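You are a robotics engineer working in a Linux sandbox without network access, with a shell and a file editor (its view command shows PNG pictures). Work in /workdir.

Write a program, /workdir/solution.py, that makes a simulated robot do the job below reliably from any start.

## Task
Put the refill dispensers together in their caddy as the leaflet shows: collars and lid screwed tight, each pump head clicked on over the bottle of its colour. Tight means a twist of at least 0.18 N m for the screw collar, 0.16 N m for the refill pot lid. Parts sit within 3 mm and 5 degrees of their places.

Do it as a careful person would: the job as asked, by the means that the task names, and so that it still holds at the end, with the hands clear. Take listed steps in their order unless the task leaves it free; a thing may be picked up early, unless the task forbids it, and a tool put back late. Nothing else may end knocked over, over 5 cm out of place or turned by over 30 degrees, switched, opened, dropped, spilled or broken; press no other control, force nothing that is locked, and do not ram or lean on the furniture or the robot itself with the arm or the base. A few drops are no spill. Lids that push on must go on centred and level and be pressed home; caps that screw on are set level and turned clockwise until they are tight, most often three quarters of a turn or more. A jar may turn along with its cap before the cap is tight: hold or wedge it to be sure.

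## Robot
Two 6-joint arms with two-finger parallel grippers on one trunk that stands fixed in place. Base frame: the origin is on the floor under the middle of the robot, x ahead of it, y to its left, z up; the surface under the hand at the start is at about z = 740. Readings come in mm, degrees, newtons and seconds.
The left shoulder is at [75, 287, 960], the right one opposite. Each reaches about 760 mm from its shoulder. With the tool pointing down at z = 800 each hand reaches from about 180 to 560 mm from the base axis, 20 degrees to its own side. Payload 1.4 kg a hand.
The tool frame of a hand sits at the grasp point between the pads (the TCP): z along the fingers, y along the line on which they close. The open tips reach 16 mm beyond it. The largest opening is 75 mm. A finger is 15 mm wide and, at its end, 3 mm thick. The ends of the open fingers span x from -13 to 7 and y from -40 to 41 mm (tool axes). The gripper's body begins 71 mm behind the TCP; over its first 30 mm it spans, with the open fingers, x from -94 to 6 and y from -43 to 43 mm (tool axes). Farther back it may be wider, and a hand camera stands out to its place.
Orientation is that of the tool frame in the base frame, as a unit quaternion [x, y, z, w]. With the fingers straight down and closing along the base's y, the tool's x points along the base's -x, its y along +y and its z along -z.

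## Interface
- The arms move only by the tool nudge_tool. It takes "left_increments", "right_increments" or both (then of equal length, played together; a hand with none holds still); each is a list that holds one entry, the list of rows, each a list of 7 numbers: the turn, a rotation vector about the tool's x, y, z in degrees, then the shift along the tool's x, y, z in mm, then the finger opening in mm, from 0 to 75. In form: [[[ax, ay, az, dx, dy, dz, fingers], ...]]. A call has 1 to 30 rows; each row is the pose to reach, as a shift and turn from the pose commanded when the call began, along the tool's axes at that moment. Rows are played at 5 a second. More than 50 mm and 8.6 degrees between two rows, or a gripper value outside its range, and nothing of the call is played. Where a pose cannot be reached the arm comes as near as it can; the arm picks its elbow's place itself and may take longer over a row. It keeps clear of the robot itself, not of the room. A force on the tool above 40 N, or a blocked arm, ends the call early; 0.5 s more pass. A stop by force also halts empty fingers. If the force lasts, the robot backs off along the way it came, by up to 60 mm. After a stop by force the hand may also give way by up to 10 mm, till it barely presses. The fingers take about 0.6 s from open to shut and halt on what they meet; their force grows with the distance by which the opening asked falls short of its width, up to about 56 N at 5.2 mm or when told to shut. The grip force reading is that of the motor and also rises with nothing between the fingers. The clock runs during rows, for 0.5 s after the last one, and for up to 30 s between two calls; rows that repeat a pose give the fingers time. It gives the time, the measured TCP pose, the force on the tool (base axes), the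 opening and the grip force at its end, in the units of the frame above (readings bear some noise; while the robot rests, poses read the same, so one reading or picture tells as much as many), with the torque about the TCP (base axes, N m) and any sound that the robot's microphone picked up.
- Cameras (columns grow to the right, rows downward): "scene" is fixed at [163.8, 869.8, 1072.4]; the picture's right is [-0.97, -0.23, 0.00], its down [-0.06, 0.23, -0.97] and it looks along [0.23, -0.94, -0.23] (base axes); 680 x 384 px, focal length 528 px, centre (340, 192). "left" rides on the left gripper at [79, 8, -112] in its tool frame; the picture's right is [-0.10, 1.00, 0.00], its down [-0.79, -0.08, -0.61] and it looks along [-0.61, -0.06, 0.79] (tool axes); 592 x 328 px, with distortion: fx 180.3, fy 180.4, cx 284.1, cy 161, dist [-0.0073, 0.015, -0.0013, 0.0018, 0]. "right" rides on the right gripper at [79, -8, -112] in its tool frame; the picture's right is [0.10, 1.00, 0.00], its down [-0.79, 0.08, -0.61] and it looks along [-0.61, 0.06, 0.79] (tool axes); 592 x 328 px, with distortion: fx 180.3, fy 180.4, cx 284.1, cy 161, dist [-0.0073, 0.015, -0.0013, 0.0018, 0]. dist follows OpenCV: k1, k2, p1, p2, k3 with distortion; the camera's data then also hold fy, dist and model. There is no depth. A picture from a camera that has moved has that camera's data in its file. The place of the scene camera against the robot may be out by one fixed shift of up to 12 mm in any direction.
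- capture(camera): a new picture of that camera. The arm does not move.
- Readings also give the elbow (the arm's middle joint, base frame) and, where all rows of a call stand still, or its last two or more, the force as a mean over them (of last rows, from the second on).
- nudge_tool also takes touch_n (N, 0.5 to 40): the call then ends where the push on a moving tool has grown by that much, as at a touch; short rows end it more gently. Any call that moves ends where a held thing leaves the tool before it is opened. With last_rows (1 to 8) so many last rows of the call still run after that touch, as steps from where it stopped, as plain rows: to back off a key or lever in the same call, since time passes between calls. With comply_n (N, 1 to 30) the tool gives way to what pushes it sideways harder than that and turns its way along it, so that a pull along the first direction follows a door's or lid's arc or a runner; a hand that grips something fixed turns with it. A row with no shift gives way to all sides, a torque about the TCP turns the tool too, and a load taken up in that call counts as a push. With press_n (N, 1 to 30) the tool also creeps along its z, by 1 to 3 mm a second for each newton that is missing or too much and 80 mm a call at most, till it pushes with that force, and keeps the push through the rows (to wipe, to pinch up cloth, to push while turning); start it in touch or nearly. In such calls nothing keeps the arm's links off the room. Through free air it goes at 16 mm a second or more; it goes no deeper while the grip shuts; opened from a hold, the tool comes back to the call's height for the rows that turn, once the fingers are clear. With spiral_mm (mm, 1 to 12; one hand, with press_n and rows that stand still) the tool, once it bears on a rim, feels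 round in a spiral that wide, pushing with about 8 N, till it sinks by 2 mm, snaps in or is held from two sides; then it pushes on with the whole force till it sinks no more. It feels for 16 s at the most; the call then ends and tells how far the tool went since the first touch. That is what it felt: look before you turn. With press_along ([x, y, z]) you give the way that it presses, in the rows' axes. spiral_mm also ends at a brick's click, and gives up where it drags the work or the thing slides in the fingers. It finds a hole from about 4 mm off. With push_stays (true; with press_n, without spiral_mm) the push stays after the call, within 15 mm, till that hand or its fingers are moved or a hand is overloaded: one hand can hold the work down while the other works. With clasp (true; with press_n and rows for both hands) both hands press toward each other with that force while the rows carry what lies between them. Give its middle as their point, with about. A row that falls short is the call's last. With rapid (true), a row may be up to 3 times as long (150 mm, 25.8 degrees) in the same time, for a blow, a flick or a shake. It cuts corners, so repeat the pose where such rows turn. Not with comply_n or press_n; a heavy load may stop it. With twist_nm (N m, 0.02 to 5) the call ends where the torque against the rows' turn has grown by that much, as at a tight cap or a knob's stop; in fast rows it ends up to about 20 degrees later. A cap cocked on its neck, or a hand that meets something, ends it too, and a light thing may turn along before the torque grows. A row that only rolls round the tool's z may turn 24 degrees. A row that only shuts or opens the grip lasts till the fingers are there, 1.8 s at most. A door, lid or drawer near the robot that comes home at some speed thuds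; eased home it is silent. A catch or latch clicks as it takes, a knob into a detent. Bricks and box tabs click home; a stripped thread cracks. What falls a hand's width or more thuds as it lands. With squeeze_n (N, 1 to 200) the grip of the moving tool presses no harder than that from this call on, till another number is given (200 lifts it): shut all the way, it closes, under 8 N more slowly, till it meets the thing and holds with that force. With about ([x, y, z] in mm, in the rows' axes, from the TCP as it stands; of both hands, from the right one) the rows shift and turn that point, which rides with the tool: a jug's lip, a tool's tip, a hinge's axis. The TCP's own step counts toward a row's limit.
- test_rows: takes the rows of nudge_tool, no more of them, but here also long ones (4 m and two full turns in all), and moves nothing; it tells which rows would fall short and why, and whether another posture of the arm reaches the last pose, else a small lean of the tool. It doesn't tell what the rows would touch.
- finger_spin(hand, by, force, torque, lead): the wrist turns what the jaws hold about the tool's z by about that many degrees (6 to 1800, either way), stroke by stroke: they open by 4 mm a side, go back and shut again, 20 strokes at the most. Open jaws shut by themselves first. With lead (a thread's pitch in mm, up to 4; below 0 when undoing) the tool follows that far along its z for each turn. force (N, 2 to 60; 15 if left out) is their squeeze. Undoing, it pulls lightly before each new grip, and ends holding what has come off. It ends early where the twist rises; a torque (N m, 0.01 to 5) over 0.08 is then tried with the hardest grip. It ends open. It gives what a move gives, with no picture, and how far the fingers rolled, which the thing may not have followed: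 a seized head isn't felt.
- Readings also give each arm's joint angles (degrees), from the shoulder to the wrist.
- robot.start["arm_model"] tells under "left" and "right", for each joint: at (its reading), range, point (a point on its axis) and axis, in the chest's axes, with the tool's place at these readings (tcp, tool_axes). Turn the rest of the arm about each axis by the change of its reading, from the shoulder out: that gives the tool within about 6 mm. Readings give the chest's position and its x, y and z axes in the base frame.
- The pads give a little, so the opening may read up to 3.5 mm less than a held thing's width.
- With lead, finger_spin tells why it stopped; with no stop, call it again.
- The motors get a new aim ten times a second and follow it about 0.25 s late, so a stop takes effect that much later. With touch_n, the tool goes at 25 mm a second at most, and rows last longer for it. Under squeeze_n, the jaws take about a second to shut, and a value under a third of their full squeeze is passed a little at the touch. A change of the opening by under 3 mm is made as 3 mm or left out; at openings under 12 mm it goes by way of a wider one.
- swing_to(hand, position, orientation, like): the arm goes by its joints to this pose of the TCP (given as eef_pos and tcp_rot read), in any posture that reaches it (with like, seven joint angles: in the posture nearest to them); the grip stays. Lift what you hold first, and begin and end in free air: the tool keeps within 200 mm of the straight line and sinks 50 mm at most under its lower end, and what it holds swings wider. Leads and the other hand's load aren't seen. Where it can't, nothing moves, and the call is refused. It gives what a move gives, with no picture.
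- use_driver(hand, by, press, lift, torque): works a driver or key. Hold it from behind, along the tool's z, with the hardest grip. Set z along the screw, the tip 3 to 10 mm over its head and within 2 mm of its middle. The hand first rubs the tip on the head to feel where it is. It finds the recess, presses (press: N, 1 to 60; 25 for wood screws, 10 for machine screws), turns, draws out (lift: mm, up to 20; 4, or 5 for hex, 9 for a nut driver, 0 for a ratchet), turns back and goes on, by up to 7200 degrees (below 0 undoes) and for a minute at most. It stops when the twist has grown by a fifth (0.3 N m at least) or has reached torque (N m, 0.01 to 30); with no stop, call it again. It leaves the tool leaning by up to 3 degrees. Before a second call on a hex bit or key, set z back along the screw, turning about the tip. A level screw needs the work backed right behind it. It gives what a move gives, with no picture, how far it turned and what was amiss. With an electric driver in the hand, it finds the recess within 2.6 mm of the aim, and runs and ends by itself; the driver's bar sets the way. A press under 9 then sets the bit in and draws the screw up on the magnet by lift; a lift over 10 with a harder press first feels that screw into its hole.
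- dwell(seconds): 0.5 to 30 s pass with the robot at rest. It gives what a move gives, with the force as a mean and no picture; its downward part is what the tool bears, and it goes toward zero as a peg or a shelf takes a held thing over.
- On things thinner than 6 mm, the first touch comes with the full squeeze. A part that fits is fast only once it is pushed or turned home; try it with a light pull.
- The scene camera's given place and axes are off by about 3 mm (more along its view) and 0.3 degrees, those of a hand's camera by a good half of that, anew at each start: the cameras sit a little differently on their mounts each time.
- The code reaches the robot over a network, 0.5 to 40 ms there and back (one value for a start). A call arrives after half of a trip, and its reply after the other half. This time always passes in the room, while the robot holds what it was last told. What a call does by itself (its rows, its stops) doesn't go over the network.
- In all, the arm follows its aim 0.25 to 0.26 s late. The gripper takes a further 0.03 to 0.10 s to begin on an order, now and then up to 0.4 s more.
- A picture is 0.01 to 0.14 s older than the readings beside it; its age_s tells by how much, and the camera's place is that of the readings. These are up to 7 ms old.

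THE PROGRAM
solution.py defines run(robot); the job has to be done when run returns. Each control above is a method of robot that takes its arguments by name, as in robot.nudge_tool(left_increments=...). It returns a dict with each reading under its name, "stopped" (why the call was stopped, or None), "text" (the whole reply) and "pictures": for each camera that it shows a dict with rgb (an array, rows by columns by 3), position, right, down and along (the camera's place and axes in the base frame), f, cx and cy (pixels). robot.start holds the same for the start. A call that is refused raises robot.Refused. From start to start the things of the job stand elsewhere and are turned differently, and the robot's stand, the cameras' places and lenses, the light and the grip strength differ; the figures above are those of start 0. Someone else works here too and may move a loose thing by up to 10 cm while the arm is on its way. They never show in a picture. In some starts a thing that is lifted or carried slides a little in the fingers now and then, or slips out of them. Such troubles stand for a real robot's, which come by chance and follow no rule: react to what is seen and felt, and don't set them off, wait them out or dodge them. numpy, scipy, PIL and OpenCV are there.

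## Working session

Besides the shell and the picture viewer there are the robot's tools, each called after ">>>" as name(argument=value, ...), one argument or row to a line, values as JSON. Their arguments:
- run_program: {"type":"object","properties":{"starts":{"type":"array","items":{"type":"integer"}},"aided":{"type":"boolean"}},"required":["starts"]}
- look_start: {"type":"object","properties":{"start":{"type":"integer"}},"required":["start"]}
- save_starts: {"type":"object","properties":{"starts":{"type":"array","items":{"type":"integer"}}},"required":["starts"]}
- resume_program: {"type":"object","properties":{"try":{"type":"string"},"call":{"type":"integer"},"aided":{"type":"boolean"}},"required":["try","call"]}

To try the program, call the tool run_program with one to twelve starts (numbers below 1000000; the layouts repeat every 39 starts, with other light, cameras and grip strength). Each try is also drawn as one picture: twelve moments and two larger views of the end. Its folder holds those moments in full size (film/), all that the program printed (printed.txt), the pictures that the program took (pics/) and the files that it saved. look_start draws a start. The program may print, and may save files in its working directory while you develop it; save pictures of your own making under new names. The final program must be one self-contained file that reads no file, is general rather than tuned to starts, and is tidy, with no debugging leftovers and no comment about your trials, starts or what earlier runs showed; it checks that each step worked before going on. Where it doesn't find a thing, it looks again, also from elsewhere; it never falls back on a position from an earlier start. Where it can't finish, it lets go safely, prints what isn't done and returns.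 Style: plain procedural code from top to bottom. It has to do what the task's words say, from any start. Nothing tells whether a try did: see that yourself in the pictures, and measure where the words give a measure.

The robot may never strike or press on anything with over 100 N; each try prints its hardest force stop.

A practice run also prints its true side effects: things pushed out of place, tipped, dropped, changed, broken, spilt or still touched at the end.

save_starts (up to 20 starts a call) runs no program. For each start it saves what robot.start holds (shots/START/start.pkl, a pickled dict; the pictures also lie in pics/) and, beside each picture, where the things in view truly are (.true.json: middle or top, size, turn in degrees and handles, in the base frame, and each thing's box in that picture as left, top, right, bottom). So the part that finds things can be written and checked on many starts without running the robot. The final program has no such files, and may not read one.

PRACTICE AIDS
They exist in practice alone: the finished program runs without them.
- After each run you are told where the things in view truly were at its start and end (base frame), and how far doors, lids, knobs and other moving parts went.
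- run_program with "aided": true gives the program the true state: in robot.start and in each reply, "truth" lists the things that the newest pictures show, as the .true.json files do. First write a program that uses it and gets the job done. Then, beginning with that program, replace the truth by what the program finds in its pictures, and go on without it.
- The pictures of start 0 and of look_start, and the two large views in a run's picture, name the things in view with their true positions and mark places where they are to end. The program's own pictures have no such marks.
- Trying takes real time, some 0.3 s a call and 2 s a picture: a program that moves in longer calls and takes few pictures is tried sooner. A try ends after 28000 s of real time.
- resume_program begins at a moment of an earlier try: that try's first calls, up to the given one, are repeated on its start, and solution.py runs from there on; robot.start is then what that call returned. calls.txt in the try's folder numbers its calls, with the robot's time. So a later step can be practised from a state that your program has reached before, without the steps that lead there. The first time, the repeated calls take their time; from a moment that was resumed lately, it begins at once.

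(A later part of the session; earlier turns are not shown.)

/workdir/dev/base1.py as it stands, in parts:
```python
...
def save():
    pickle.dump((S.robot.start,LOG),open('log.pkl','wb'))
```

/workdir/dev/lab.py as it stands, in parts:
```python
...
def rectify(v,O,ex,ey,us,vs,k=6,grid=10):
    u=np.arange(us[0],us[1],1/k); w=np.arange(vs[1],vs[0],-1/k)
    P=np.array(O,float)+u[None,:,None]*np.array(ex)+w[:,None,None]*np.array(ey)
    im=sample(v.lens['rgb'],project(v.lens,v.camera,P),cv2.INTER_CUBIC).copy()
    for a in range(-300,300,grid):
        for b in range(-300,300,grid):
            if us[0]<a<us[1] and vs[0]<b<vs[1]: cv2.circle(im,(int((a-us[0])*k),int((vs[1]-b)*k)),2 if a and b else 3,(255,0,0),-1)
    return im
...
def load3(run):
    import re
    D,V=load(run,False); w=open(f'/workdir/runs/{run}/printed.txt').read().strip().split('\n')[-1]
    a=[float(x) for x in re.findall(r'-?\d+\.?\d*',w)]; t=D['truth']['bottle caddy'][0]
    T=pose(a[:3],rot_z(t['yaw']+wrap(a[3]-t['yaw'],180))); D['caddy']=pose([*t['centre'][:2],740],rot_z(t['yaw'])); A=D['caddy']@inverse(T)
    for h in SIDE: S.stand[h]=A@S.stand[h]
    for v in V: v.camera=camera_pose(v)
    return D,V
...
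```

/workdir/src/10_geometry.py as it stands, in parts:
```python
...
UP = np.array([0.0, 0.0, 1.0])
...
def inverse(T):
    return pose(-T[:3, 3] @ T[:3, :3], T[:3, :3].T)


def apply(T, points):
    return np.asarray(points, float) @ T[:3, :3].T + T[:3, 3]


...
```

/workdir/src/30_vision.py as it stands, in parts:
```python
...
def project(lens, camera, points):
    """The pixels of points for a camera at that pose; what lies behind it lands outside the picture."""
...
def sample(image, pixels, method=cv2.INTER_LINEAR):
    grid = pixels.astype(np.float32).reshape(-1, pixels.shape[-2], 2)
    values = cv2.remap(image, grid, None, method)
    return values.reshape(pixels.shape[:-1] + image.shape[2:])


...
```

```bash
cd /workdir; cat dev/dbg.py dev/build.py dev/world.py dev/x2lib.py dev/x4.py dev/x_survey.py dev/lab.py dev/sh.py dev/view.py tmp/f.py; python3 tmp/tab.py
```

```text
import pickle, time
LOG=[]; TRUTH={}
class Spy:
    def __init__(s,robot): s.r=robot; s.start=robot.start; s.Refused=robot.Refused; s.note(robot.start)
    def note(s,r):
        for t in r.get('truth',[]) or []:
            k=t['name']
            if k in('pump insert','screw collar','pump head'):
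                TRUTH[k]=[u for u in TRUTH.get(k,[]) if np.linalg.norm(np.subtract(u['centre'],t['centre']))>15]+[t]
            else: TRUTH[k]=[t]
    def __getattr__(s,name):
        def f(**k):
            r=getattr(s.r,name)(**k); s.note(r)
            LOG.append(dict(call=name,args=k,**{a:b for a,b in r.items()},q={h:S.q[h]+S.slack[h] for h in S.q},opening=dict(S.opening),n=len(LOG)+1)); return r
        return f
def dump(**k):
    pickle.dump(dict(start=S.robot.start,log=LOG,errors=getattr(S,'errors',None),truth=TRUTH,**k),open('log.pkl','wb'))
def truth_pose(t):
    return pose([t['centre'][0],t['centre'][1],t['foot_top_z'][0]],rot_z(t['yaw']))
np.set_printoptions(precision=2, suppress=True, linewidth=200)
def checkpoint(tag=''):
    n=len(LOG)+getattr(S,'calls0',0); d={k:v for k,v in vars(S).items() if k not in('robot','reading')}; d['calls0']=n
    pickle.dump(d,open(f'state_{n}.pkl','wb')); print('== checkpoint',n,tag)
def restore(robot,run,n):
    begin(Spy(robot)); vars(S).update(pickle.load(open(f'/workdir/runs/{run}/state_{n}.pkl','rb')))
    global NUMBERS; NUMBERS=itertools.count(1000)
"""build.py [extra files...] : solution.py = src/*.py + extras"""
import glob,sys
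out=''.join(open(f).read().rstrip('\n')+'\n\n\n' for f in sorted(glob.glob('/workdir/src/*.py'))+sys.argv[1:]).rstrip('\n')+'\n'
compile(out,'solution.py','exec'); open('/workdir/solution.py','w').write(out); print(len(out.split('\n')),'lines')
KINDS={'bottle caddy':('caddy',None),'cleanser dispenser':('bottle','green'),'toner dispenser':('bottle','blue'),'lotion dispenser':('bottle','pink'),'refill pot':('pot','gold'),'refill pot lid':('lid','gold'),'screw collar':('collar','gold'),'pump head':('head',None),'pump insert':('insert','white'),'pump board':('board',None),'bottle board':('tray',None)}
def against(th,truth):
    ts=[t for n,L in truth.items() for t in L if n in KINDS and KINDS[n][0]==th.kind and KINDS[n][1] in (None,th.colour)]
    if not ts or th.T is None: return None
    c=apply(th.T,extent(th.kind)[0]); t=min(ts,key=lambda t:np.linalg.norm((c-t['centre'])[:2]))
    per={'bottle':90,'pot':90,'head':360,'caddy':360,'board':360,'tray':360}.get(th.kind,1e-3)
    return np.r_[c-t['centre'],wrap(bearing(th.T[:,0])-t['yaw'],per),tilt_of(th.T)-t['tilt']]
def of(kind,colour=None): return [t for t in S.things if t.kind==kind and colour in(None,t.colour)]
def note(*w): print(*w)
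def start_aided(robot,n):
    begin(Spy(robot)); use_cal(n); world_from([t for L in TRUTH.values() for t in L])
def off(h,T): return difference(inverse(T)@held_pose(h),np.eye(4))
def move_caddy(cad,D):
    h,plan=min(((h,plan_grip(h,cad,D)) for h in SIDE),key=lambda a:a[1].cost if a[1] else 1e9); print(h,plan)
    pick(h,cad,plan); travel(h,raised(D,22)@inverse(cad.held)); check_load(h); creep(h,raised(D,1)@inverse(cad.held)); bear(h,D,3); print(off(h,D)); let_go(h,70)
    cad.T=pose([*cad.T[:2,3],740],rot_z(bearing(cad.T[:,0]))); refit(cad,[look(h)],standing('caddy')); show('bottle caddy'); return h
def put_jar(h,th,cad,k):
    plan=plan_grip(h,th,seat_in(cad.T,k)); print(th.colour,plan); pick(h,th,plan)
    turn=turn_for(h,None,plan.put_yaw); rim=lambda z=0: seat_in(cad.T,k,22+z)@turn
    travel(h,rim(25)@inverse(th.held))
    for z in (25,4):
        if z<20: hold_at(h,rim(z),1.5)
        v=check_load(h); refit(cad,[v],standing('caddy',3))
    hold_at(h,rim(2)); print('  hover',off(h,rim()))
    bear(h,rim(),3); print('  touch',off(h,rim()))
    for radii in ((1,3),(3,5),(5,7)):
        if off(h,rim())[2]<-3.5: break
        bear(h,rim(),4.5,radii,3); print('  wiggle',off(h,rim()))
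    for z in (-8,-16,-22):
        o=off(h,rim()); bear(h,rim(max(z,o[2]-6))@pose([o[0],o[1],0]),4,(1,1),1); print('  down',off(h,rim()))
    if off(h,rim())[2]>-10: raise Exception('not in')
    let_go(h,60); th.T=seat_in(cad.T,k); show(dict(green='cleanser dispenser',blue='toner dispenser',pink='lotion dispenser',yellow='refill pot')[th.colour])
def jar_in(k): return [t for t in S.things if t.kind in('bottle','pot') and t.colour==('green','blue','pink','yellow')[k]][0]
def sight_jar(h,cad,k,views):
    refit(cad,views,standing('caddy',3)); b=jar_in(k); b.T=seat_in(cad.T,k); refit(b,views,standing('bottle',1)); return b
def put_insert(h,th,cad,k):
    plan=plan_grip(h,th,seat_in(cad.T,k,14)); print(plan); pick(h,th,plan); b=jar_in(k)
    turn=turn_for(h,None,plan.put_yaw); seat=lambda z=0: b.T@pose([0,0,14+z])@turn
    travel(h,seat(100)@inverse(th.held))
    for z in (100,24):
        if z<50: hold_at(h,seat(z),1.5)
        sight_jar(h,cad,k,[check_load(h,[b])])
        if z>50: hold_at(h,seat(88),1.5)
    hold_at(h,seat(21)); print('  hover',off(h,seat()))
    for z in (14,6,1): bear(h,seat(z),1.5); print('  down',off(h,seat()))
    look(h); show('pump insert',seat()[:3,3]); let_go(h,60); th.T=seat(); look(h); show('pump insert',seat()[:3,3])
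def twist_lag(h): return (S.aim[h]-S.q[h])
def turn_rows(h,T,a0,a1,force,step=6):
    held=S.holding[h].held; rows=[]
    for a in list(np.linspace(a0,a1,int(abs(a1-a0)/step)+2)[1:])+[a1]:
        q=joints_at(h,T@pose([0,0,0],rot_z(a))@inverse(held)); rows.append(q+S.load[h]+torques(h,q,-UP*force,held[:3,3])/STIFFNESS)
    return rows
def sounds(): return [x for x in S.reading['text'].split('\n') if not x.startswith(('time','left','right','chest'))]
def put_cap(h,th,cad,k,rest):
    b=jar_in(k); plan=plan_grip(h,th,seat_in(cad.T,k,rest)); print(plan); pick(h,th,plan)
    turn=turn_for(h,None,plan.put_yaw); seat=lambda z=0: pose(b.T[:3,3],cad.T[:3,:3])@pose([0,0,rest+z])@turn
    name='screw collar' if k<3 else 'refill pot lid'
    travel(h,seat(50 if k<3 else 28)@inverse(th.held)); sight_jar(h,cad,k,[check_load(h)])
    if k<3: hold_at(h,seat(38),1)
    z=24 if k<3 else 10
    hold_at(h,seat(z),1); sight_jar(h,cad,k,[check_load(h)]); hold_at(h,seat(z-1)); print('hover',off(h,seat()))
    creep(h,seat(-1)@inverse(th.held),4); print('down',off(h,seat()))
    bear(h,seat(off(h,seat())[2]),3,(1,2.5),2); print('wig',off(h,seat())); let_go(h,40); show(name,seat()[:3,3])
    th.T=seat()@inverse(turn); refit(th,[look(h)],[.5,.5,4,.1,.1,.01]); th.T=seat()@inverse(turn)
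    print(screw(h,th)); look(h); show(name,seat()[:3,3]); show('bottle caddy'); checkpoint()
def run(robot):
    start_aided(robot,1)
    try:
        park('right'); park('left'); cad=of('caddy')[0]
        h=move_caddy(cad,plan_caddy(cad)[0][1])
        if h=='right': park(h)
        for k,c in ((3,'yellow'),(0,'green')):
            put_jar('left',[t for t in S.things if t.colour==c and t.kind in('bottle','pot')][0],cad,k)
        checkpoint()
        put_cap('left',of('lid')[0],cad,3,48)
        travel('left',polar_pose('left',10,260,1000)); checkpoint()
        h='right'; k=0
        put_insert(h,of('insert')[0],cad,0)
        put_cap(h,min(of('collar'),key=lambda t:t.T[0,3]),cad,0,88)
        for th in of('head'): print(th.T[:3,3],plan_grip(h,th,seat_in(cad.T,0,112)))
        th=min(of('head'),key=lambda t:t.T[0,3]); b=jar_in(k)
        plan=plan_grip(h,th,seat_in(cad.T,k,112)); pick(h,th,plan)
        seat=lambda z=0: pose(b.T[:3,3],cad.T[:3,:3])@pose([0,0,122.5+z])
        travel(h,seat(25)@inverse(th.held)); sight_jar(h,cad,k,[check_load(h)])
        hold_at(h,seat(6),1); sight_jar(h,cad,k,[check_load(h)]); hold_at(h,seat(3)); print('hover',off(h,seat())); checkpoint()
        for z in (0,-3,-6,-9,-12):
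            creep(h,seat(z)@inverse(th.held),3); o=off(h,seat()); print(z,o,tr('pump head',seat()[:3,3])['centre'],tr('pump head',seat()[:3,3])['foot_top_z'])
            if o[2]>z+2: break
        look(h)
        for r in ((.5,3),(3,5)):
            if off(h,seat())[2]>-3: bear(h,seat(off(h,seat())[2]),1.5,r,4); print('wig',off(h,seat()))
        for F in (3,6,9,12,15,18,22,26):
            o=off(h,seat()); bear(h,seat(o[2]),F); t=tr('pump head',seat()[:3,3]); print(F,off(h,seat()),S.reading[h+'_wrist_force'],t['foot_top_z'],t['tilt'],sounds())
            if 'click' in S.reading['text']: break
        look(h); relax(h); let_go(h,40); look(h); show('pump head',seat()[:3,3]); th.T=seat(-10); park(h); checkpoint()
    finally: dump()
def note(*w): print(*w)
def run(robot):
    begin(Spy(robot)); t0=time.process_time()
    try:
        views,T=learn_the_arms()
        print(T[:3,3],bearing(T[:,0]),TRUTH['bottle caddy'][0]['centre'],TRUTH['bottle caddy'][0]['yaw'],time.process_time()-t0)
    finally: dump()
import glob, pickle, sys, time, os, json
for f in sorted(glob.glob('/workdir/src/*.py')): exec(compile(open(f).read(),f,'exec'))
sys.path.insert(0,'/workdir/dev')
from view import *
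np.set_printoptions(precision=2, suppress=True, linewidth=200)
def T_of(p,q): return pose(p,Rotation.from_quat(q).as_matrix())
def camT(p):
    R=np.array([p['right'],p['down'],p['along']]).T; U,_,V=np.linalg.svd(R); return pose(p['position'],U@V)
def overlay(view,items,k=3,crop=None,others=()):
    im=cv2.resize(view.lens['rgb'],None,fx=k,fy=k,interpolation=cv2.INTER_CUBIC)
    cs,_=cv2.findContours(cv2.resize(view.free,None,fx=k,fy=k,interpolation=cv2.INTER_NEAREST),cv2.RETR_LIST,cv2.CHAIN_APPROX_NONE); cv2.drawContours(im,cs,-1,(0,0,255),1)
    allp=[]
    for th,T in items:
        P,uv,n=visible_edges(view,th,T,[o for o in others if o is not th])
        if not len(P): continue
        d,s=nearest_edges(view.image,uv,n,2); allp.append(uv)
        for a,e,q in zip(uv,d,s): cv2.circle(im,tuple(np.round((a+.5)*k-.5).astype(int)),1 if k<5 else 2,(0,255,0) if abs(e)<.6 and q>10 else (255,0,0),-1)
    if crop and allp:
        uv=np.vstack(allp); lo=np.maximum(uv.min(0)-crop,0)*k; hi=(uv.max(0)+crop)*k; im=im[int(lo[1]):int(hi[1]),int(lo[0]):int(hi[0])]
    return np.ascontiguousarray(im[::-1,::-1])
def truths(st,L):
    TR={}
    for l in [st]+L:
        for t in l.get('truth',[]): TR[t['name'],tuple(t['centre'])]=t
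    return list(TR.values())
def load(run,align=True):
    D=pickle.load(open(f'/workdir/runs/{run}/log.pkl','rb'))
    S.zero={};S.stand={};S.flange={}; set_errors(D['errors']); V=[]; w=dict(left=75,right=75)
    for l in D['log']:
        if l['call']=='capture':
            h=l['args']['camera']
            if h=='scene': continue
            v=make_view(h,l['pictures'][h],l['q'][h],w[h]); v.n=l['n']; v.truth=l.get('truth'); V.append(v)
        elif 'left_width' in l: w={h:l[h+'_width'] for h in SIDE}
    if align and D['truth']:
        t=D['truth']['bottle caddy'][0]; T=pose([*t['centre'][:2],740],rot_z(t['yaw']))
        fs=[s for s in (sight_caddy(v,[T]) for v in V[:22:3]) if s and np.linalg.norm(s.T[:3,3]-T[:3,3])<25]
        d=np.median([difference(s.T,T) for s in fs],0); d[2:5]=0; A=T@inverse(moved(T,d)); D['align']=A
        for h in SIDE: S.stand[h]=A@S.stand[h]
        for v in V: v.camera=camera_pose(v)
    return D,V
def mosaic(V,z=740,step=1.5):
    xs,ys=np.arange(100,800,step),np.arange(-650,650,step); acc=0;W=0
    for v in V:
        im,ok=top_view(v,z,xs,ys); g=np.stack(np.broadcast_arrays(xs[:,None],ys[None,:],float(z)),-1)-v.camera[:3,3]
        w=ok*(abs(g[...,2])/np.linalg.norm(g,axis=2))**12; acc=acc+im*w[...,None]; W=W+w
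    im=(acc/(W[...,None]+1e-12)).astype(np.uint8)[::-1,::-1].copy()
    for x in range(100,800,100): cv2.line(im,(0,int((xs[-1]-x)/step)),(len(ys),int((xs[-1]-x)/step)),(0,255,255),1)
    for y in range(-600,650,100): cv2.line(im,(int((ys[-1]-y)/step),0),(int((ys[-1]-y)/step),len(xs)),(0,255,255) if y else (255,0,0),1)
    return im
def load2(run,n):
    ns={}; exec(open('/workdir/dev/cal.py').read().split('def use_cal')[0],ns)
    D=pickle.load(open(f'/workdir/runs/{run}/log.pkl','rb'))
    S.zero={};S.stand={};S.flange={}; set_errors(np.array(ns['CAL'][n][0])); V={}; w={h:D['start'][h+'_width'] for h in SIDE}
    for h in SIDE: S.stand[h]=np.array(ns['CAL'][n][1])@S.stand[h]
    for l in D['log']:
        if l['call']=='capture':
            h=l['args']['camera']
            if h=='scene': continue
            v=make_view(h,l['pictures'][h],l['q'][h],w[h]); v.n=l['n']; v.truth=l.get('truth'); v.w=w[h]; V[v.n]=v
        elif 'left_width' in l: w={h:l[h+'_width'] for h in SIDE}
    return D,V
def rectify(v,O,ex,ey,us,vs,k=6,grid=10):
    u=np.arange(us[0],us[1],1/k); w=np.arange(vs[1],vs[0],-1/k)
    P=np.array(O,float)+u[None,:,None]*np.array(ex)+w[:,None,None]*np.array(ey)
    im=sample(v.lens['rgb'],project(v.lens,v.camera,P),cv2.INTER_CUBIC).copy()
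    for a in range(-300,300,grid):
        for b in range(-300,300,grid):
            if us[0]<a<us[1] and vs[0]<b<vs[1]: cv2.circle(im,(int((a-us[0])*k),int((vs[1]-b)*k)),2 if a and b else 3,(255,0,0),-1)
    return im
def facing(v,p,us,vs,k=6,grid=10):
    d=unit((np.array(p,float)-v.camera[:3,3])*[1,1,0]); return rectify(v,p,np.cross(d,UP),UP,us,vs,k,grid)
def zoom(v,p,half=40,k=5):
    u=project(v.lens,v.camera,np.array([p],float))[0]; im=cv2.getRectSubPix(v.lens['rgb'],(2*half,2*half),tuple(map(float,np.round(u)+.5)))
    return cv2.resize(im[::-1,::-1],None,fx=k,fy=k,interpolation=cv2.INTER_CUBIC)
def scatter(xs,ys,lim,title,size=300):
    im=np.full((size,size,3),255,np.uint8); f=lambda v,l:int(size/2+v/l*size/2)
    for g in np.arange(-5,5,.5): cv2.line(im,(f(g,lim[0]),0),(f(g,lim[0]),size),(220,)*3 if g else (0,0,0)); cv2.line(im,(0,f(g,lim[1])),(size,f(g,lim[1])),(220,)*3 if g else (0,0,0))
    for (x,y),c in zip(zip(xs,ys),[(255,0,0),(0,0,255),(0,160,0),(0,0,0)]):
        for a,b in zip(x,y): cv2.circle(im,(f(a,lim[0]),f(-b,lim[1])),2,c,-1)
    cv2.putText(im,title,(4,14),0,.45,(0,0,0)); return im
def load3(run):
    import re
    D,V=load(run,False); w=open(f'/workdir/runs/{run}/printed.txt').read().strip().split('\n')[-1]
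    a=[float(x) for x in re.findall(r'-?\d+\.?\d*',w)]; t=D['truth']['bottle caddy'][0]
    T=pose(a[:3],rot_z(t['yaw']+wrap(a[3]-t['yaw'],180))); D['caddy']=pose([*t['centre'][:2],740],rot_z(t['yaw'])); A=D['caddy']@inverse(T)
    for h in SIDE: S.stand[h]=A@S.stand[h]
    for v in V: v.camera=camera_pose(v)
    return D,V
S.wood={}
def classes(v):
    im=np.zeros(v.image.shape,np.uint8)
    for k,c in dict(green=(0,200,0),blue=(0,90,255),pink=(255,0,200),gold=(255,200,0),grey=(70,70,70),white=(255,255,255)).items(): im[colours(v)[k]]=c
    return im
"""sh.py run [first [last]] [cols] [crop]: contact sheet of a run's hand pictures"""
import sys,glob; sys.path.insert(0,'/workdir/dev')
from view import *
run=sys.argv[1]; a=int(sys.argv[2]) if len(sys.argv)>2 else 1; b=int(sys.argv[3]) if len(sys.argv)>3 else 9999
cols=int(sys.argv[4]) if len(sys.argv)>4 else 3; crop=eval(sys.argv[5]) if len(sys.argv)>5 else (158,70,458,328); k=float(sys.argv[6]) if len(sys.argv)>6 else 1.6
import pickle
L=pickle.load(open(f'/workdir/runs/{run}/log.pkl','rb'))['log']
it=[(l['pictures'][l['args']['camera']]['rgb'],crop,True,l['n']) for l in L if l['call']=='capture' and a<=l['n']<=b]
sheet(it,'/workdir/tmp/a.png',cols,(int((crop[2]-crop[0])*k),int((crop[3]-crop[1])*k)),.8); print([i[3] for i in it])
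from PIL import Image, ImageDraw
def sheet(items,out,cols=3,size=(600,600),gamma=0.75):
    M=Image.new('RGB',(size[0]*cols,size[1]*((len(items)+cols-1)//cols)))
    for i,it in enumerate(items):
        im=Image.open(it[0]).convert('RGB') if isinstance(it[0],str) else Image.fromarray(it[0])
        if len(it)>2 and it[2]: im=im.rotate(180)
        if it[1]: im=im.crop(it[1])
        k=min(size[0]/im.width,size[1]/im.height); im=im.resize((int(im.width*k),int(im.height*k)),Image.BICUBIC)
        im=im.point(lambda v:int(255*(v/255)**gamma))
        if len(it)>3: ImageDraw.Draw(im).text((4,4),str(it[3]),fill=(255,255,0))
        M.paste(im,(size[0]*(i%cols),size[1]*(i//cols)))
    M.save(out)
exec(open('/workdir/dev/lab.py').read()); exec(open('/workdir/dev/world.py').read())
verbose='-v' in sys.argv; log=[]
def note(*w): log.append(w)
it=[]
for n in [a for a in sys.argv[1:] if a[0]!='-']:
    D,V=load3(n if '_' in n else f'022_start{n}'); learn_wood(V); S.things=[]; t0=time.time(); new_thing('caddy',D['caddy']); find_furniture(V); t1=time.time()-t0
    out=[]
    for k,c in [('bottle',c) for c in('green','blue','pink')]+[('pot','gold'),('lid','gold')]+[('collar','gold')]*3+[('head',c) for c in('green','blue','pink')]:
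        th=new_thing(k,None,c); ok=find(th,V); e=against(th,D['truth'])
        bad=e is None or np.abs(e[:3]).max()>7 or abs(e[4])>5 or (abs(e[3])>15 and th.T[2,2]>.9)
        out.append(f'{k[0]}{th.score:.2f}' if ok else '-')
        if bad or verbose: print('   ',e,*log[-1])
    print(n,*out,[against(t,D['truth'])[[0,1,3]].round().tolist() if against(t,D['truth']) is not None else None for t in things_of('tray','board')],'front',S.front,f'{t1:.0f} {time.time()-t0:.0f}s',flush=True)
    im=mosaic(V,745,1.7)
    for th in S.things:
        if th.T is not None:
            for P in hulls(th.kind)[:1 if th.kind=='leaflet' else 9]:
                p=apply(th.T,P); cv2.polylines(im,[cv2.convexHull(np.c_[(650-p[:,1])/1.7,(800-p[:,0])/1.7].astype(np.int32))],True,(255,255,255))
    it.append((im,None,False,n))
sheet(it[:6],'/workdir/tmp/a.png',2,(765,412),.9)
 0 cad(355,92,740,122) brd(352,-214,740,-86) G(424,272,748,-136/2) B(410,415,748,-90) P(518,269,740,-94) Y(299,331,748,-112) L(430,351,748,-168) 
     c(342,-145,748,-86) c(526,-304,740,-88) c(513,-156,740,-93) h(351,-293,748,-136) h(347,-232,748,159) h(246,-131,748,-86) 
 1 cad(431,27,740,-43) G(597,172,740,-46) B(503,345,748,-12) P(627,336,740,25) Y(511,270,748,66) L(431,300,748,-47) 
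     c(470,-167,748,-64) c(620,-348,740,56) c(608,-213,740,-77) h(444,-244,748,-36) h(380,-299,748,-101) h(409,-153,748,-100) 
 2 cad(420,30,740,-161) G(444,173,748,-123) B(452,295,748,29) P(570,224,740,-70) Y(370,290,748,-90) L(376,216,748,-73) 
     c(410,-235,748,-90) c(413,-281,748,-10) c(572,-331,740,-74) h(358,-253,748,95) h(433,-386,748,-110) h(308,-422,740,-143) 
 3 cad(406,44,740,10) G(505,281,748,166/2) B(437,420,748,-109) P(478,357,748,-80) Y(383,381,748,-80) L(412,321,748,-107) 
     c(410,-135,748,-90) c(567,-296,740,175) c(397,-297,748,79) h(531,-217,740,-94) h(338,-210,748,-162) h(303,-91,740,82) 
 4 cad(429,3,740,-148) brd(415,-255,740,-90) G(460,235,748,-90) B(460,365,748,-90) P(561,307,740,66) Y(370,340,748,-90) L(539,170,740,52) 
     c(342,-197,748,33) c(434,-275,748,146) c(574,-233,740,-174) h(346,-255,748,-90) h(323,-387,740,17) 
 5 cad(443,62,740,-95) G(460,285,748,-90) B(460,415,748,-90) P(571,306,740,39) Y(389,383,748,100) L(541,226,740,-99) 
     c(410,-135,748,-90) c(435,-201,748,-96) c(423,-284,748,42) h(375,-203,748,147) h(347,-275,748,-90) h(303,-174,740,61) 
 6 cad(471,-49,740,-161) brd(463,-296,740,-89) G(616,164,740,87) B(488,334,748,-94) P(522,215,748,-144) Y(420,290,748,-90) L(431,220,748,-41) 
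     c(417,-217,748,-28) c(385,-379,748,0) c(457,-345,748,32) h(438,-296,748,-61) h(619,-314,740,57) h(366,-285,748,-138) 
 7 cad(371,-110,740,-171) G(410,135,748,-90) B(429,283,748,-95) P(521,236,740,141) Y(320,240,748,-90) L(310,143,748,163) 
     c(308,-249,748,-2) c(516,-405,740,-37) c(519,-329,740,-53) h(293,-388,748,-53) h(509,-465,740,126) h(265,-255,748,-166) 
 8 cad(440,-71,740,-81) brd(362,-358,740,-91) G(507,227,740,-50) B(378,278,748,6) P(524,155,740,-118) Y(345,213,748,-118) L(324,129,748,56) 
     c(334,-279,748,-31) c(362,-394,748,76) h(294,-357,748,-91) h(382,-332,748,-115) h(274,-268,748,42) 
 9 cad(361,-5,740,-5) brd(362,-254,740,-95) G(369,214,748,65) B(367,353,748,-178) P(290,241,748,-79) Y(504,175,740,159) L(495,311,740,94) 
     c(327,-187,748,5) c(523,-325,740,-6) c(351,-324,748,-95) h(304,-277,748,-96) h(380,-270,748,74) h(272,-203,748,-58) 
10 cad(464,-113,740,14) brd(465,-355,740,-90) G(508,120,748,-94) B(510,265,748,-90) P(614,145,740,1) Y(420,240,748,-90) L(420,160,748,-90) 
     c(460,-285,748,-90) c(460,-355,748,-90) c(619,-371,740,129) h(381,-356,748,-145) h(463,-406,748,23) h(375,-283,748,172) 
11 cad(396,42,740,-155) brd(415,-205,740,-90) G(537,223,740,-15) B(460,415,748,-90) P(564,366,740,-177) Y(370,390,748,-90) L(438,304,748,111) 
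     c(410,-135,748,-90) c(410,-205,748,-90) c(352,-299,748,137) h(561,-301,740,-1) h(342,-219,748,-70) h(294,-211,740,-173) 
12 cad(414,81,740,76) brd(365,-205,740,-90) G(522,359,740,134) B(410,415,748,-90) P(422,323,748,127) Y(307,337,748,176) L(343,277,748,79) 
     c(360,-135,748,-90) c(359,-299,748,30) c(300,-171,748,37) h(516,-291,740,-68) h(336,-239,748,-172) h(306,-122,748,-81) 
13 cad(421,-12,740,52) G(560,244,740,-139) B(460,315,748,-90) P(372,184,748,-144) Y(345,290,748,-114/1) L(445,169,748,-46) 
     c(377,-225,748,-1) c(577,-348,740,-79) c(412,-285,748,7) h(343,-353,748,43) h(563,-278,740,120) h(329,-239,748,175) 
14 cad(420,107,740,138) G(549,410,740,-66) B(460,465,748,-90) P(557,304,740,89) Y(369,407,748,128) L(367,325,748,79) 
     c(346,-93,748,129) c(570,-124,740,-89) c(410,-176,748,6) h(436,-125,748,-78) h(347,-225,748,-90) h(376,-275,740,-175) 
15 cad(401,36,740,-16) brd(415,-255,740,-90) G(355,243,748,-102) B(460,365,748,-90) P(572,338,740,-150) Y(341,325,748,-92) L(401,320,748,-92) 
     c(429,-174,748,-36) c(339,-347,748,79) c(428,-248,748,75) h(398,-333,748,146) h(561,-354,740,144/180) h(377,-187,748,24) 
16 cad(432,40,740,149) brd(415,-205,740,-90) G(441,281,748,95) B(460,415,748,-90) P(361,323,748,161) Y(370,390,748,-90) L(563,299,740,-74) 
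     c(410,-135,748,-90) c(435,-185,748,1) c(420,-259,748,-121) h(554,-194,740,-11) h(336,-260,748,-112) h(267,-195,734,-103/90) 
17 cad(445,-93,740,-93) brd(465,-355,740,-90) G(510,135,748,-90) B(510,265,748,-90) P(501,189,748,5) Y(618,143,740,-145) L(410,168,748,54) 
     c(590,-486,740,2) c(610,-376,740,-154) c(460,-425,748,-90) h(450,-371,748,116) h(392,-410,748,-152) h(382,-323,748,178) 
18 cad(458,9,740,-26) G(474,212,748,41) B(527,295,748,35/2) P(595,287,740,-129) Y(594,161,740,-125) L(388,254,748,79) 
     c(477,-189,748,31) c(619,-308,740,45) c(447,-344,748,13) h(395,-299,748,-105) h(377,-346,748,-104) h(518,-423,740,150) 
19 cad(447,84,740,-3) G(510,285,748,-90) B(510,415,748,-90) P(510,350,748,-90) Y(450,294,748,-80) L(621,357,740,-82) 
     c(449,-143,748,-87) c(448,-242,748,-57) c(604,-246,740,-162) h(396,-242,748,-4) h(422,-312,748,47) h(490,-79,740,-100) 
20 cad(359,68,740,-24) brd(365,-255,740,-90) G(409,249,748,-89) B(357,377,748,-131) P(520,339,740,140) Y(491,214,740,163) L(341,303,748,176) 
     c(360,-185,748,-90) c(378,-243,748,60) c(524,-249,740,-7) h(297,-255,748,-90) h(334,-326,748,-152) h(297,-185,748,-90) 
21 cad(350,92,740,165) brd(355,-214,740,-86) G(339,269,748,-93) B(385,427,748,70) P(493,309,740,-110) Y(320,390,748,-90) L(323,333,748,-173) 
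     c(344,-144,748,-86) c(352,-195,748,-2) c(506,-302,740,-150) h(308,-315,748,15) h(374,-273,748,-40) h(281,-84,740,33) 
22 cad(396,5,740,-35) brd(415,-305,740,-90) G(477,191,748,-90) B(460,315,748,-90) P(460,250,748,-90) Y(563,273,740,13) L(372,182,748,119) 
     c(410,-235,748,-90) c(569,-266,740,167) c(421,-348,748,176) h(335,-279,748,176) h(347,-375,748,-90) h(391,-179,740,-91) 
23 cad(476,42,740,23) brd(465,-205,740,-90) G(501,290,748,23) B(512,429,748,-90) P(576,220,740,-137) Y(408,349,748,118) L(589,388,740,49) 
     c(484,-139,748,-49) c(460,-205,748,-90) c(467,-300,748,-127) h(396,-205,748,-90) h(628,-289,740,82) h(396,-135,748,-90) 
24 cad(411,-67,740,124) G(436,154,748,-6) B(445,283,748,100) P(554,215,740,97) Y(370,240,748,-90) L(363,117,748,155) 
     c(423,-273,748,171) c(352,-371,748,10) c(420,-434,748,-179) h(560,-364,740,-15) h(346,-425,748,-90) h(476,-226,740,120) 
25 cad(449,114,740,-165) brd(465,-205,740,-90) G(609,347,740,163) B(510,415,748,-90) P(618,284,740,-81) Y(395,355,748,-97) L(439,277,748,-62) 
     c(460,-135,748,-90) c(609,-190,740,-85) c(479,-251,748,87) h(405,-283,748,-113) h(423,-73,740,145) 
26 cad(470,69,740,-26) G(526,265,748,-99) B(470,415,748,144) P(471,259,748,174) Y(434,345,748,-22) L(410,282,748,-85) 
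     c(460,-135,748,-90) c(624,-180,740,-145) h(385,-192,748,-9) h(430,-232,748,-138) h(503,-353,734,6/90) 
27 cad(477,-48,740,172) brd(465,-305,740,-90) G(624,274,740,-107) B(525,318,748,-91) P(527,224,748,9) Y(418,277,748,171) L(433,182,748,-22) 
     c(460,-235,748,-90) c(429,-285,748,-176) c(384,-397,748,-45) h(413,-342,748,-132) h(496,-184,740,38) 
28 cad(453,1,740,-156) G(510,235,748,-90) B(510,365,748,-90) P(607,175,740,176) Y(420,340,748,-90) L(403,225,748,127) 
     c(485,-160,748,40) c(472,-229,748,95) c(621,-329,740,-139) h(390,-313,748,138) h(626,-219,740,162) h(559,-122,740,-167) 
29 cad(351,-33,740,-132) G(510,247,740,38) B(410,315,748,-90) P(380,243,748,-170) Y(320,290,748,-90) L(307,192,748,-17) 
     c(296,-221,748,101) c(522,-390,740,-4) c(337,-291,748,-119) h(519,-321,740,175) h(349,-384,748,-112) h(238,-363,740,-73) 
30 cad(502,-14,740,-90) brd(465,-305,740,-90) G(494,221,748,161) B(501,332,748,13) P(604,194,740,40) Y(407,228,748,-149) L(410,116,740,165) 
     c(474,-224,748,-91) c(472,-287,748,-117) c(627,-372,740,-2) h(397,-267,748,48) h(620,-291,740,-60) h(346,-283,740,177) 
31 cad(404,190,740,159) G(394,441,748,106) B(460,465,748,-90) P(485,366,748,-69) Y(575,395,740,133) L(382,329,748,-120) 
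     c(410,-85,748,-90) c(334,-247,748,66) c(566,-128,740,13) h(346,-155,748,-90) h(567,-231,740,-139) h(520,-282,740,-98) 
32 cad(450,34,740,-90) G(568,331,740,-168) B(460,365,748,-90) P(460,300,748,-90) Y(343,338,748,-74/1) L(402,221,748,-179) 
     c(351,-189,748,105) c(427,-277,748,177) c(564,-221,740,179) h(338,-266,748,173) h(577,-339,740,17) h(335,-136,740,12) 
33 cad(462,-34,740,-9) brd(453,-265,740,-89) G(529,219,748,89) B(482,375,748,129) P(612,322,740,142) Y(398,260,748,30) L(592,194,740,-174) 
     c(470,-169,748,-62) c(404,-246,748,179) c(591,-212,740,153) h(620,-286,740,-17) h(391,-311,748,-5) h(398,-135,740,7) 
34 cad(477,-67,740,159) brd(465,-305,740,-90) G(510,185,748,-90) B(481,323,748,86) P(620,202,740,-176) Y(481,254,748,-75) L(620,291,740,-156) 
     c(460,-235,748,-90) c(477,-316,748,-75) c(425,-396,748,96) h(407,-328,748,110) h(586,-396,740,-43) h(331,-286,740,168) 
35 cad(453,71,740,148) G(480,344,748,-147) B(514,407,748,-92) P(401,334,748,-74) Y(617,349,740,129) L(412,266,748,-66) 
     c(460,-135,748,-90) c(610,-178,740,-8) c(609,-311,740,-1) h(483,-178,748,-113) h(447,-283,748,-12) h(388,-108,748,60) 
36 cad(417,77,740,153) G(575,297,740,-159) B(460,365,748,-90) P(460,300,748,-90) Y(349,332,748,-131) L(371,221,748,148) 
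     c(429,-172,748,-159) c(571,-339,740,-166) c(334,-294,748,-54) h(573,-275,740,62) h(419,-286,748,-89) h(449,-376,740,115) 
37 cad(358,-60,740,-174) brd(365,-305,740,-90) G(526,155,740,135) B(370,303,748,90) P(418,240,748,-90) Y(310,278,748,-72) L(307,210,748,135) 
     c(360,-235,748,-90) c(365,-390,748,39) c(525,-405,740,128) h(284,-311,748,-127) h(296,-375,748,-90) h(296,-235,748,-90) 
38 cad(396,31,740,114) G(441,259,748,43) B(464,345,748,97) P(545,190,740,-165) Y(370,340,748,-90) L(370,260,748,-90) 
     c(406,-148,748,-134) c(356,-265,748,-143) c(577,-293,740,167) h(560,-225,740,-111) h(328,-307,748,-93) h(351,-161,748,-10) 
{('bottle board', (220.0, 200.0, 11.0)), ('pump head', (18.0, 35.0, 18.0)), ('pump insert', (22.0, 22.0, 109.0)), ('cleanser dispenser', (40.0, 40.0, 94.0)), ('refill set leaflet', (420.0, 193.0, 265.0)), ('toner dispenser', (40.0, 40.0, 94.0)), ('lotion dispenser', (40.0, 40.0, 94.0)), ('refill pot lid', (44.0, 44.0, 16.0)), ('bottle caddy', (256.0, 76.0, 30.0)), ('refill pot', (40.0, 40.0, 56.0)), ('pump board', (230.0, 220.0, 98.0)), ('screw collar', (31.0, 29.0, 17.0))}
```

View /workdir/start0/pics/000_scene.png

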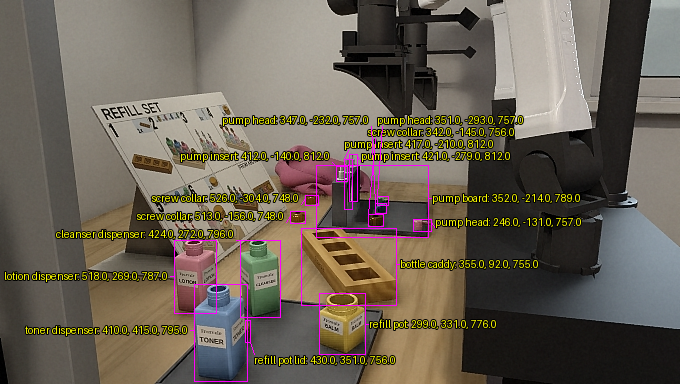

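```bash
cd /workdir; export OMP_NUM_THREADS=1 OPENBLAS_NUM_THREADS=1; rm -f tmp/a.png; python3 tmp/f.py 2 4 6 30
```

```text
    [ -87.57 -773.14    0.    -12.94    0.  ]   find bottle pink [(0.23, 0.81, [482.0, -549.0], 0), (0.27, 0.77, [479.0, -552.0], 0), (0.28, 0.76, [543.0, -494.0], 0), (0.27, 0.76, [542.0, -493.0], 0), (0.25, 0.77, [480.0, -550.0], 0)]
2 b1.77 b1.58 b1.19 p1.68 l1.55 c1.89 c1.87 c1.81 h1.69 h1.67 h1.66 [[3.0, 2.0, 0.0], [0.0, -4.0, 0.0]] front 187.0 2 25s
    [ -18.02 -750.28    0.    -27.01    0.  ]   find bottle pink [(0.38, 0.79, [543.0, -443.0], 0), (0.37, 0.79, [544.0, -445.0], 0), (0.34, 0.79, [542.0, -443.0], 0), (0.25, 0.78, [481.0, -500.0], 0), (0.23, 0.78, [481.0, -500.0], 0)]
4 b1.79 b1.83 b1.31 p1.79 l1.94 c1.89 c1.86 c1.79 h1.76 h1.41 h1.65 [[3.0, 0.0, 0.0], [0.0, -3.0, 0.0]] front 145.0 2 26s
    None   find head blue [(0.2, 0.57, [103.0, -314.0], 90), (0.2, 0.57, [100.0, -285.0], 90), (0.17, 0.57, [114.0, -294.0], 90), (0.16, 0.56, [108.0, -280.0], 180), (0.14, 0.56, [112.0, -264.0], 90)]
6 b1.79 b1.89 b1.98 p2.01 l1.75 c1.81 c1.80 c1.74 h1.79 - h1.76 [[1.0, 2.0, 0.0], [0.0, -1.0, -1.0]] front 235.0 2 25s
    [ -3.44  -4.2   -2.   -34.52  90.  ]   find head blue [(0.52, 0.72, [626.0, -288.0], 90), (0.53, 0.66, [620.0, -286.0], 0), (0.53, 0.62, [608.0, -282.0], 90), (0.45, 0.67, [619.0, -287.0], 180), (0.14, 0.64, [116.0, -281.0], 90)]
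30 b1.85 b1.87 b1.77 p1.83 l1.87 c1.88 c1.88 c1.81 h1.80 h1.24 h1.74 [[4.0, 2.0, 0.0], [1.0, -1.0, 0.0]] front 235.0 2 25s
```

View /workdir/tmp/a.png

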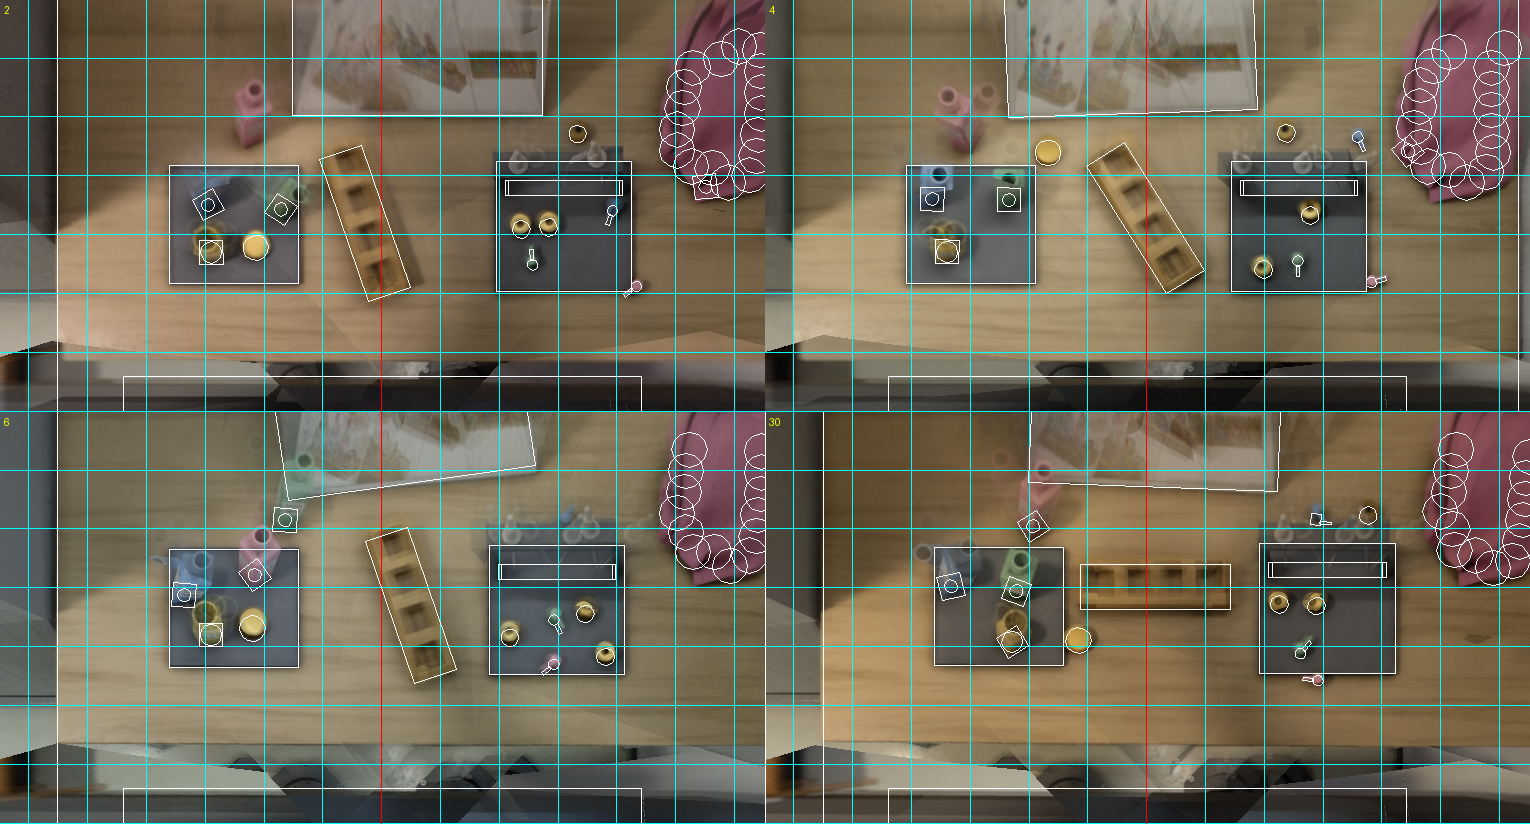

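```bash
cd /workdir; export OMP_NUM_THREADS=1 OPENBLAS_NUM_THREADS=1; cat > tmp/logo.py <<'E'
exec(open('/workdir/dev/lab.py').read())
rows=[]
for n in (0,2,8,9,17,30):
    D,V=load3(f'022_start{n}'); T=D['caddy']; row=[]
    for side in(-1,1):
        c=[]
        for v in V:
            e=apply(inverse(T),v.camera[:3,3]); mid=np.array([0,38*side,15]); r=e-mid
            px=project(v.lens,v.camera,apply(T,[[x,38*side,z] for x in(-50,50) for z in(3,27)]))
            if (sample(v.free,px)==255).all() and r[1]*side>0: c.append((cv2.contourArea(cv2.convexHull(px.astype(np.float32))),v))
        c.sort(key=lambda a:-a[0])
        for k in range(2):
            if k<len(c):
                im=rectify(c[k][1],apply(T,[0,38*side,0]),-side*T[:3,0],UP,(-64,64),(-3,33),3,1000); cv2.putText(im,f'{n} {side} {c[k][0]:.0f}',(2,12),0,.45,(255,255,255))
            else: im=np.zeros((108,384,3),np.uint8)
            row.append(im)
    rows.append(np.hstack(row))
Image.fromarray(np.vstack(rows)).point(lambda v:int(255*(v/255)**.7)).save('/workdir/tmp/a.png')
E
rm -f tmp/a.png; python3 tmp/logo.py
```

```text
(no output)
```

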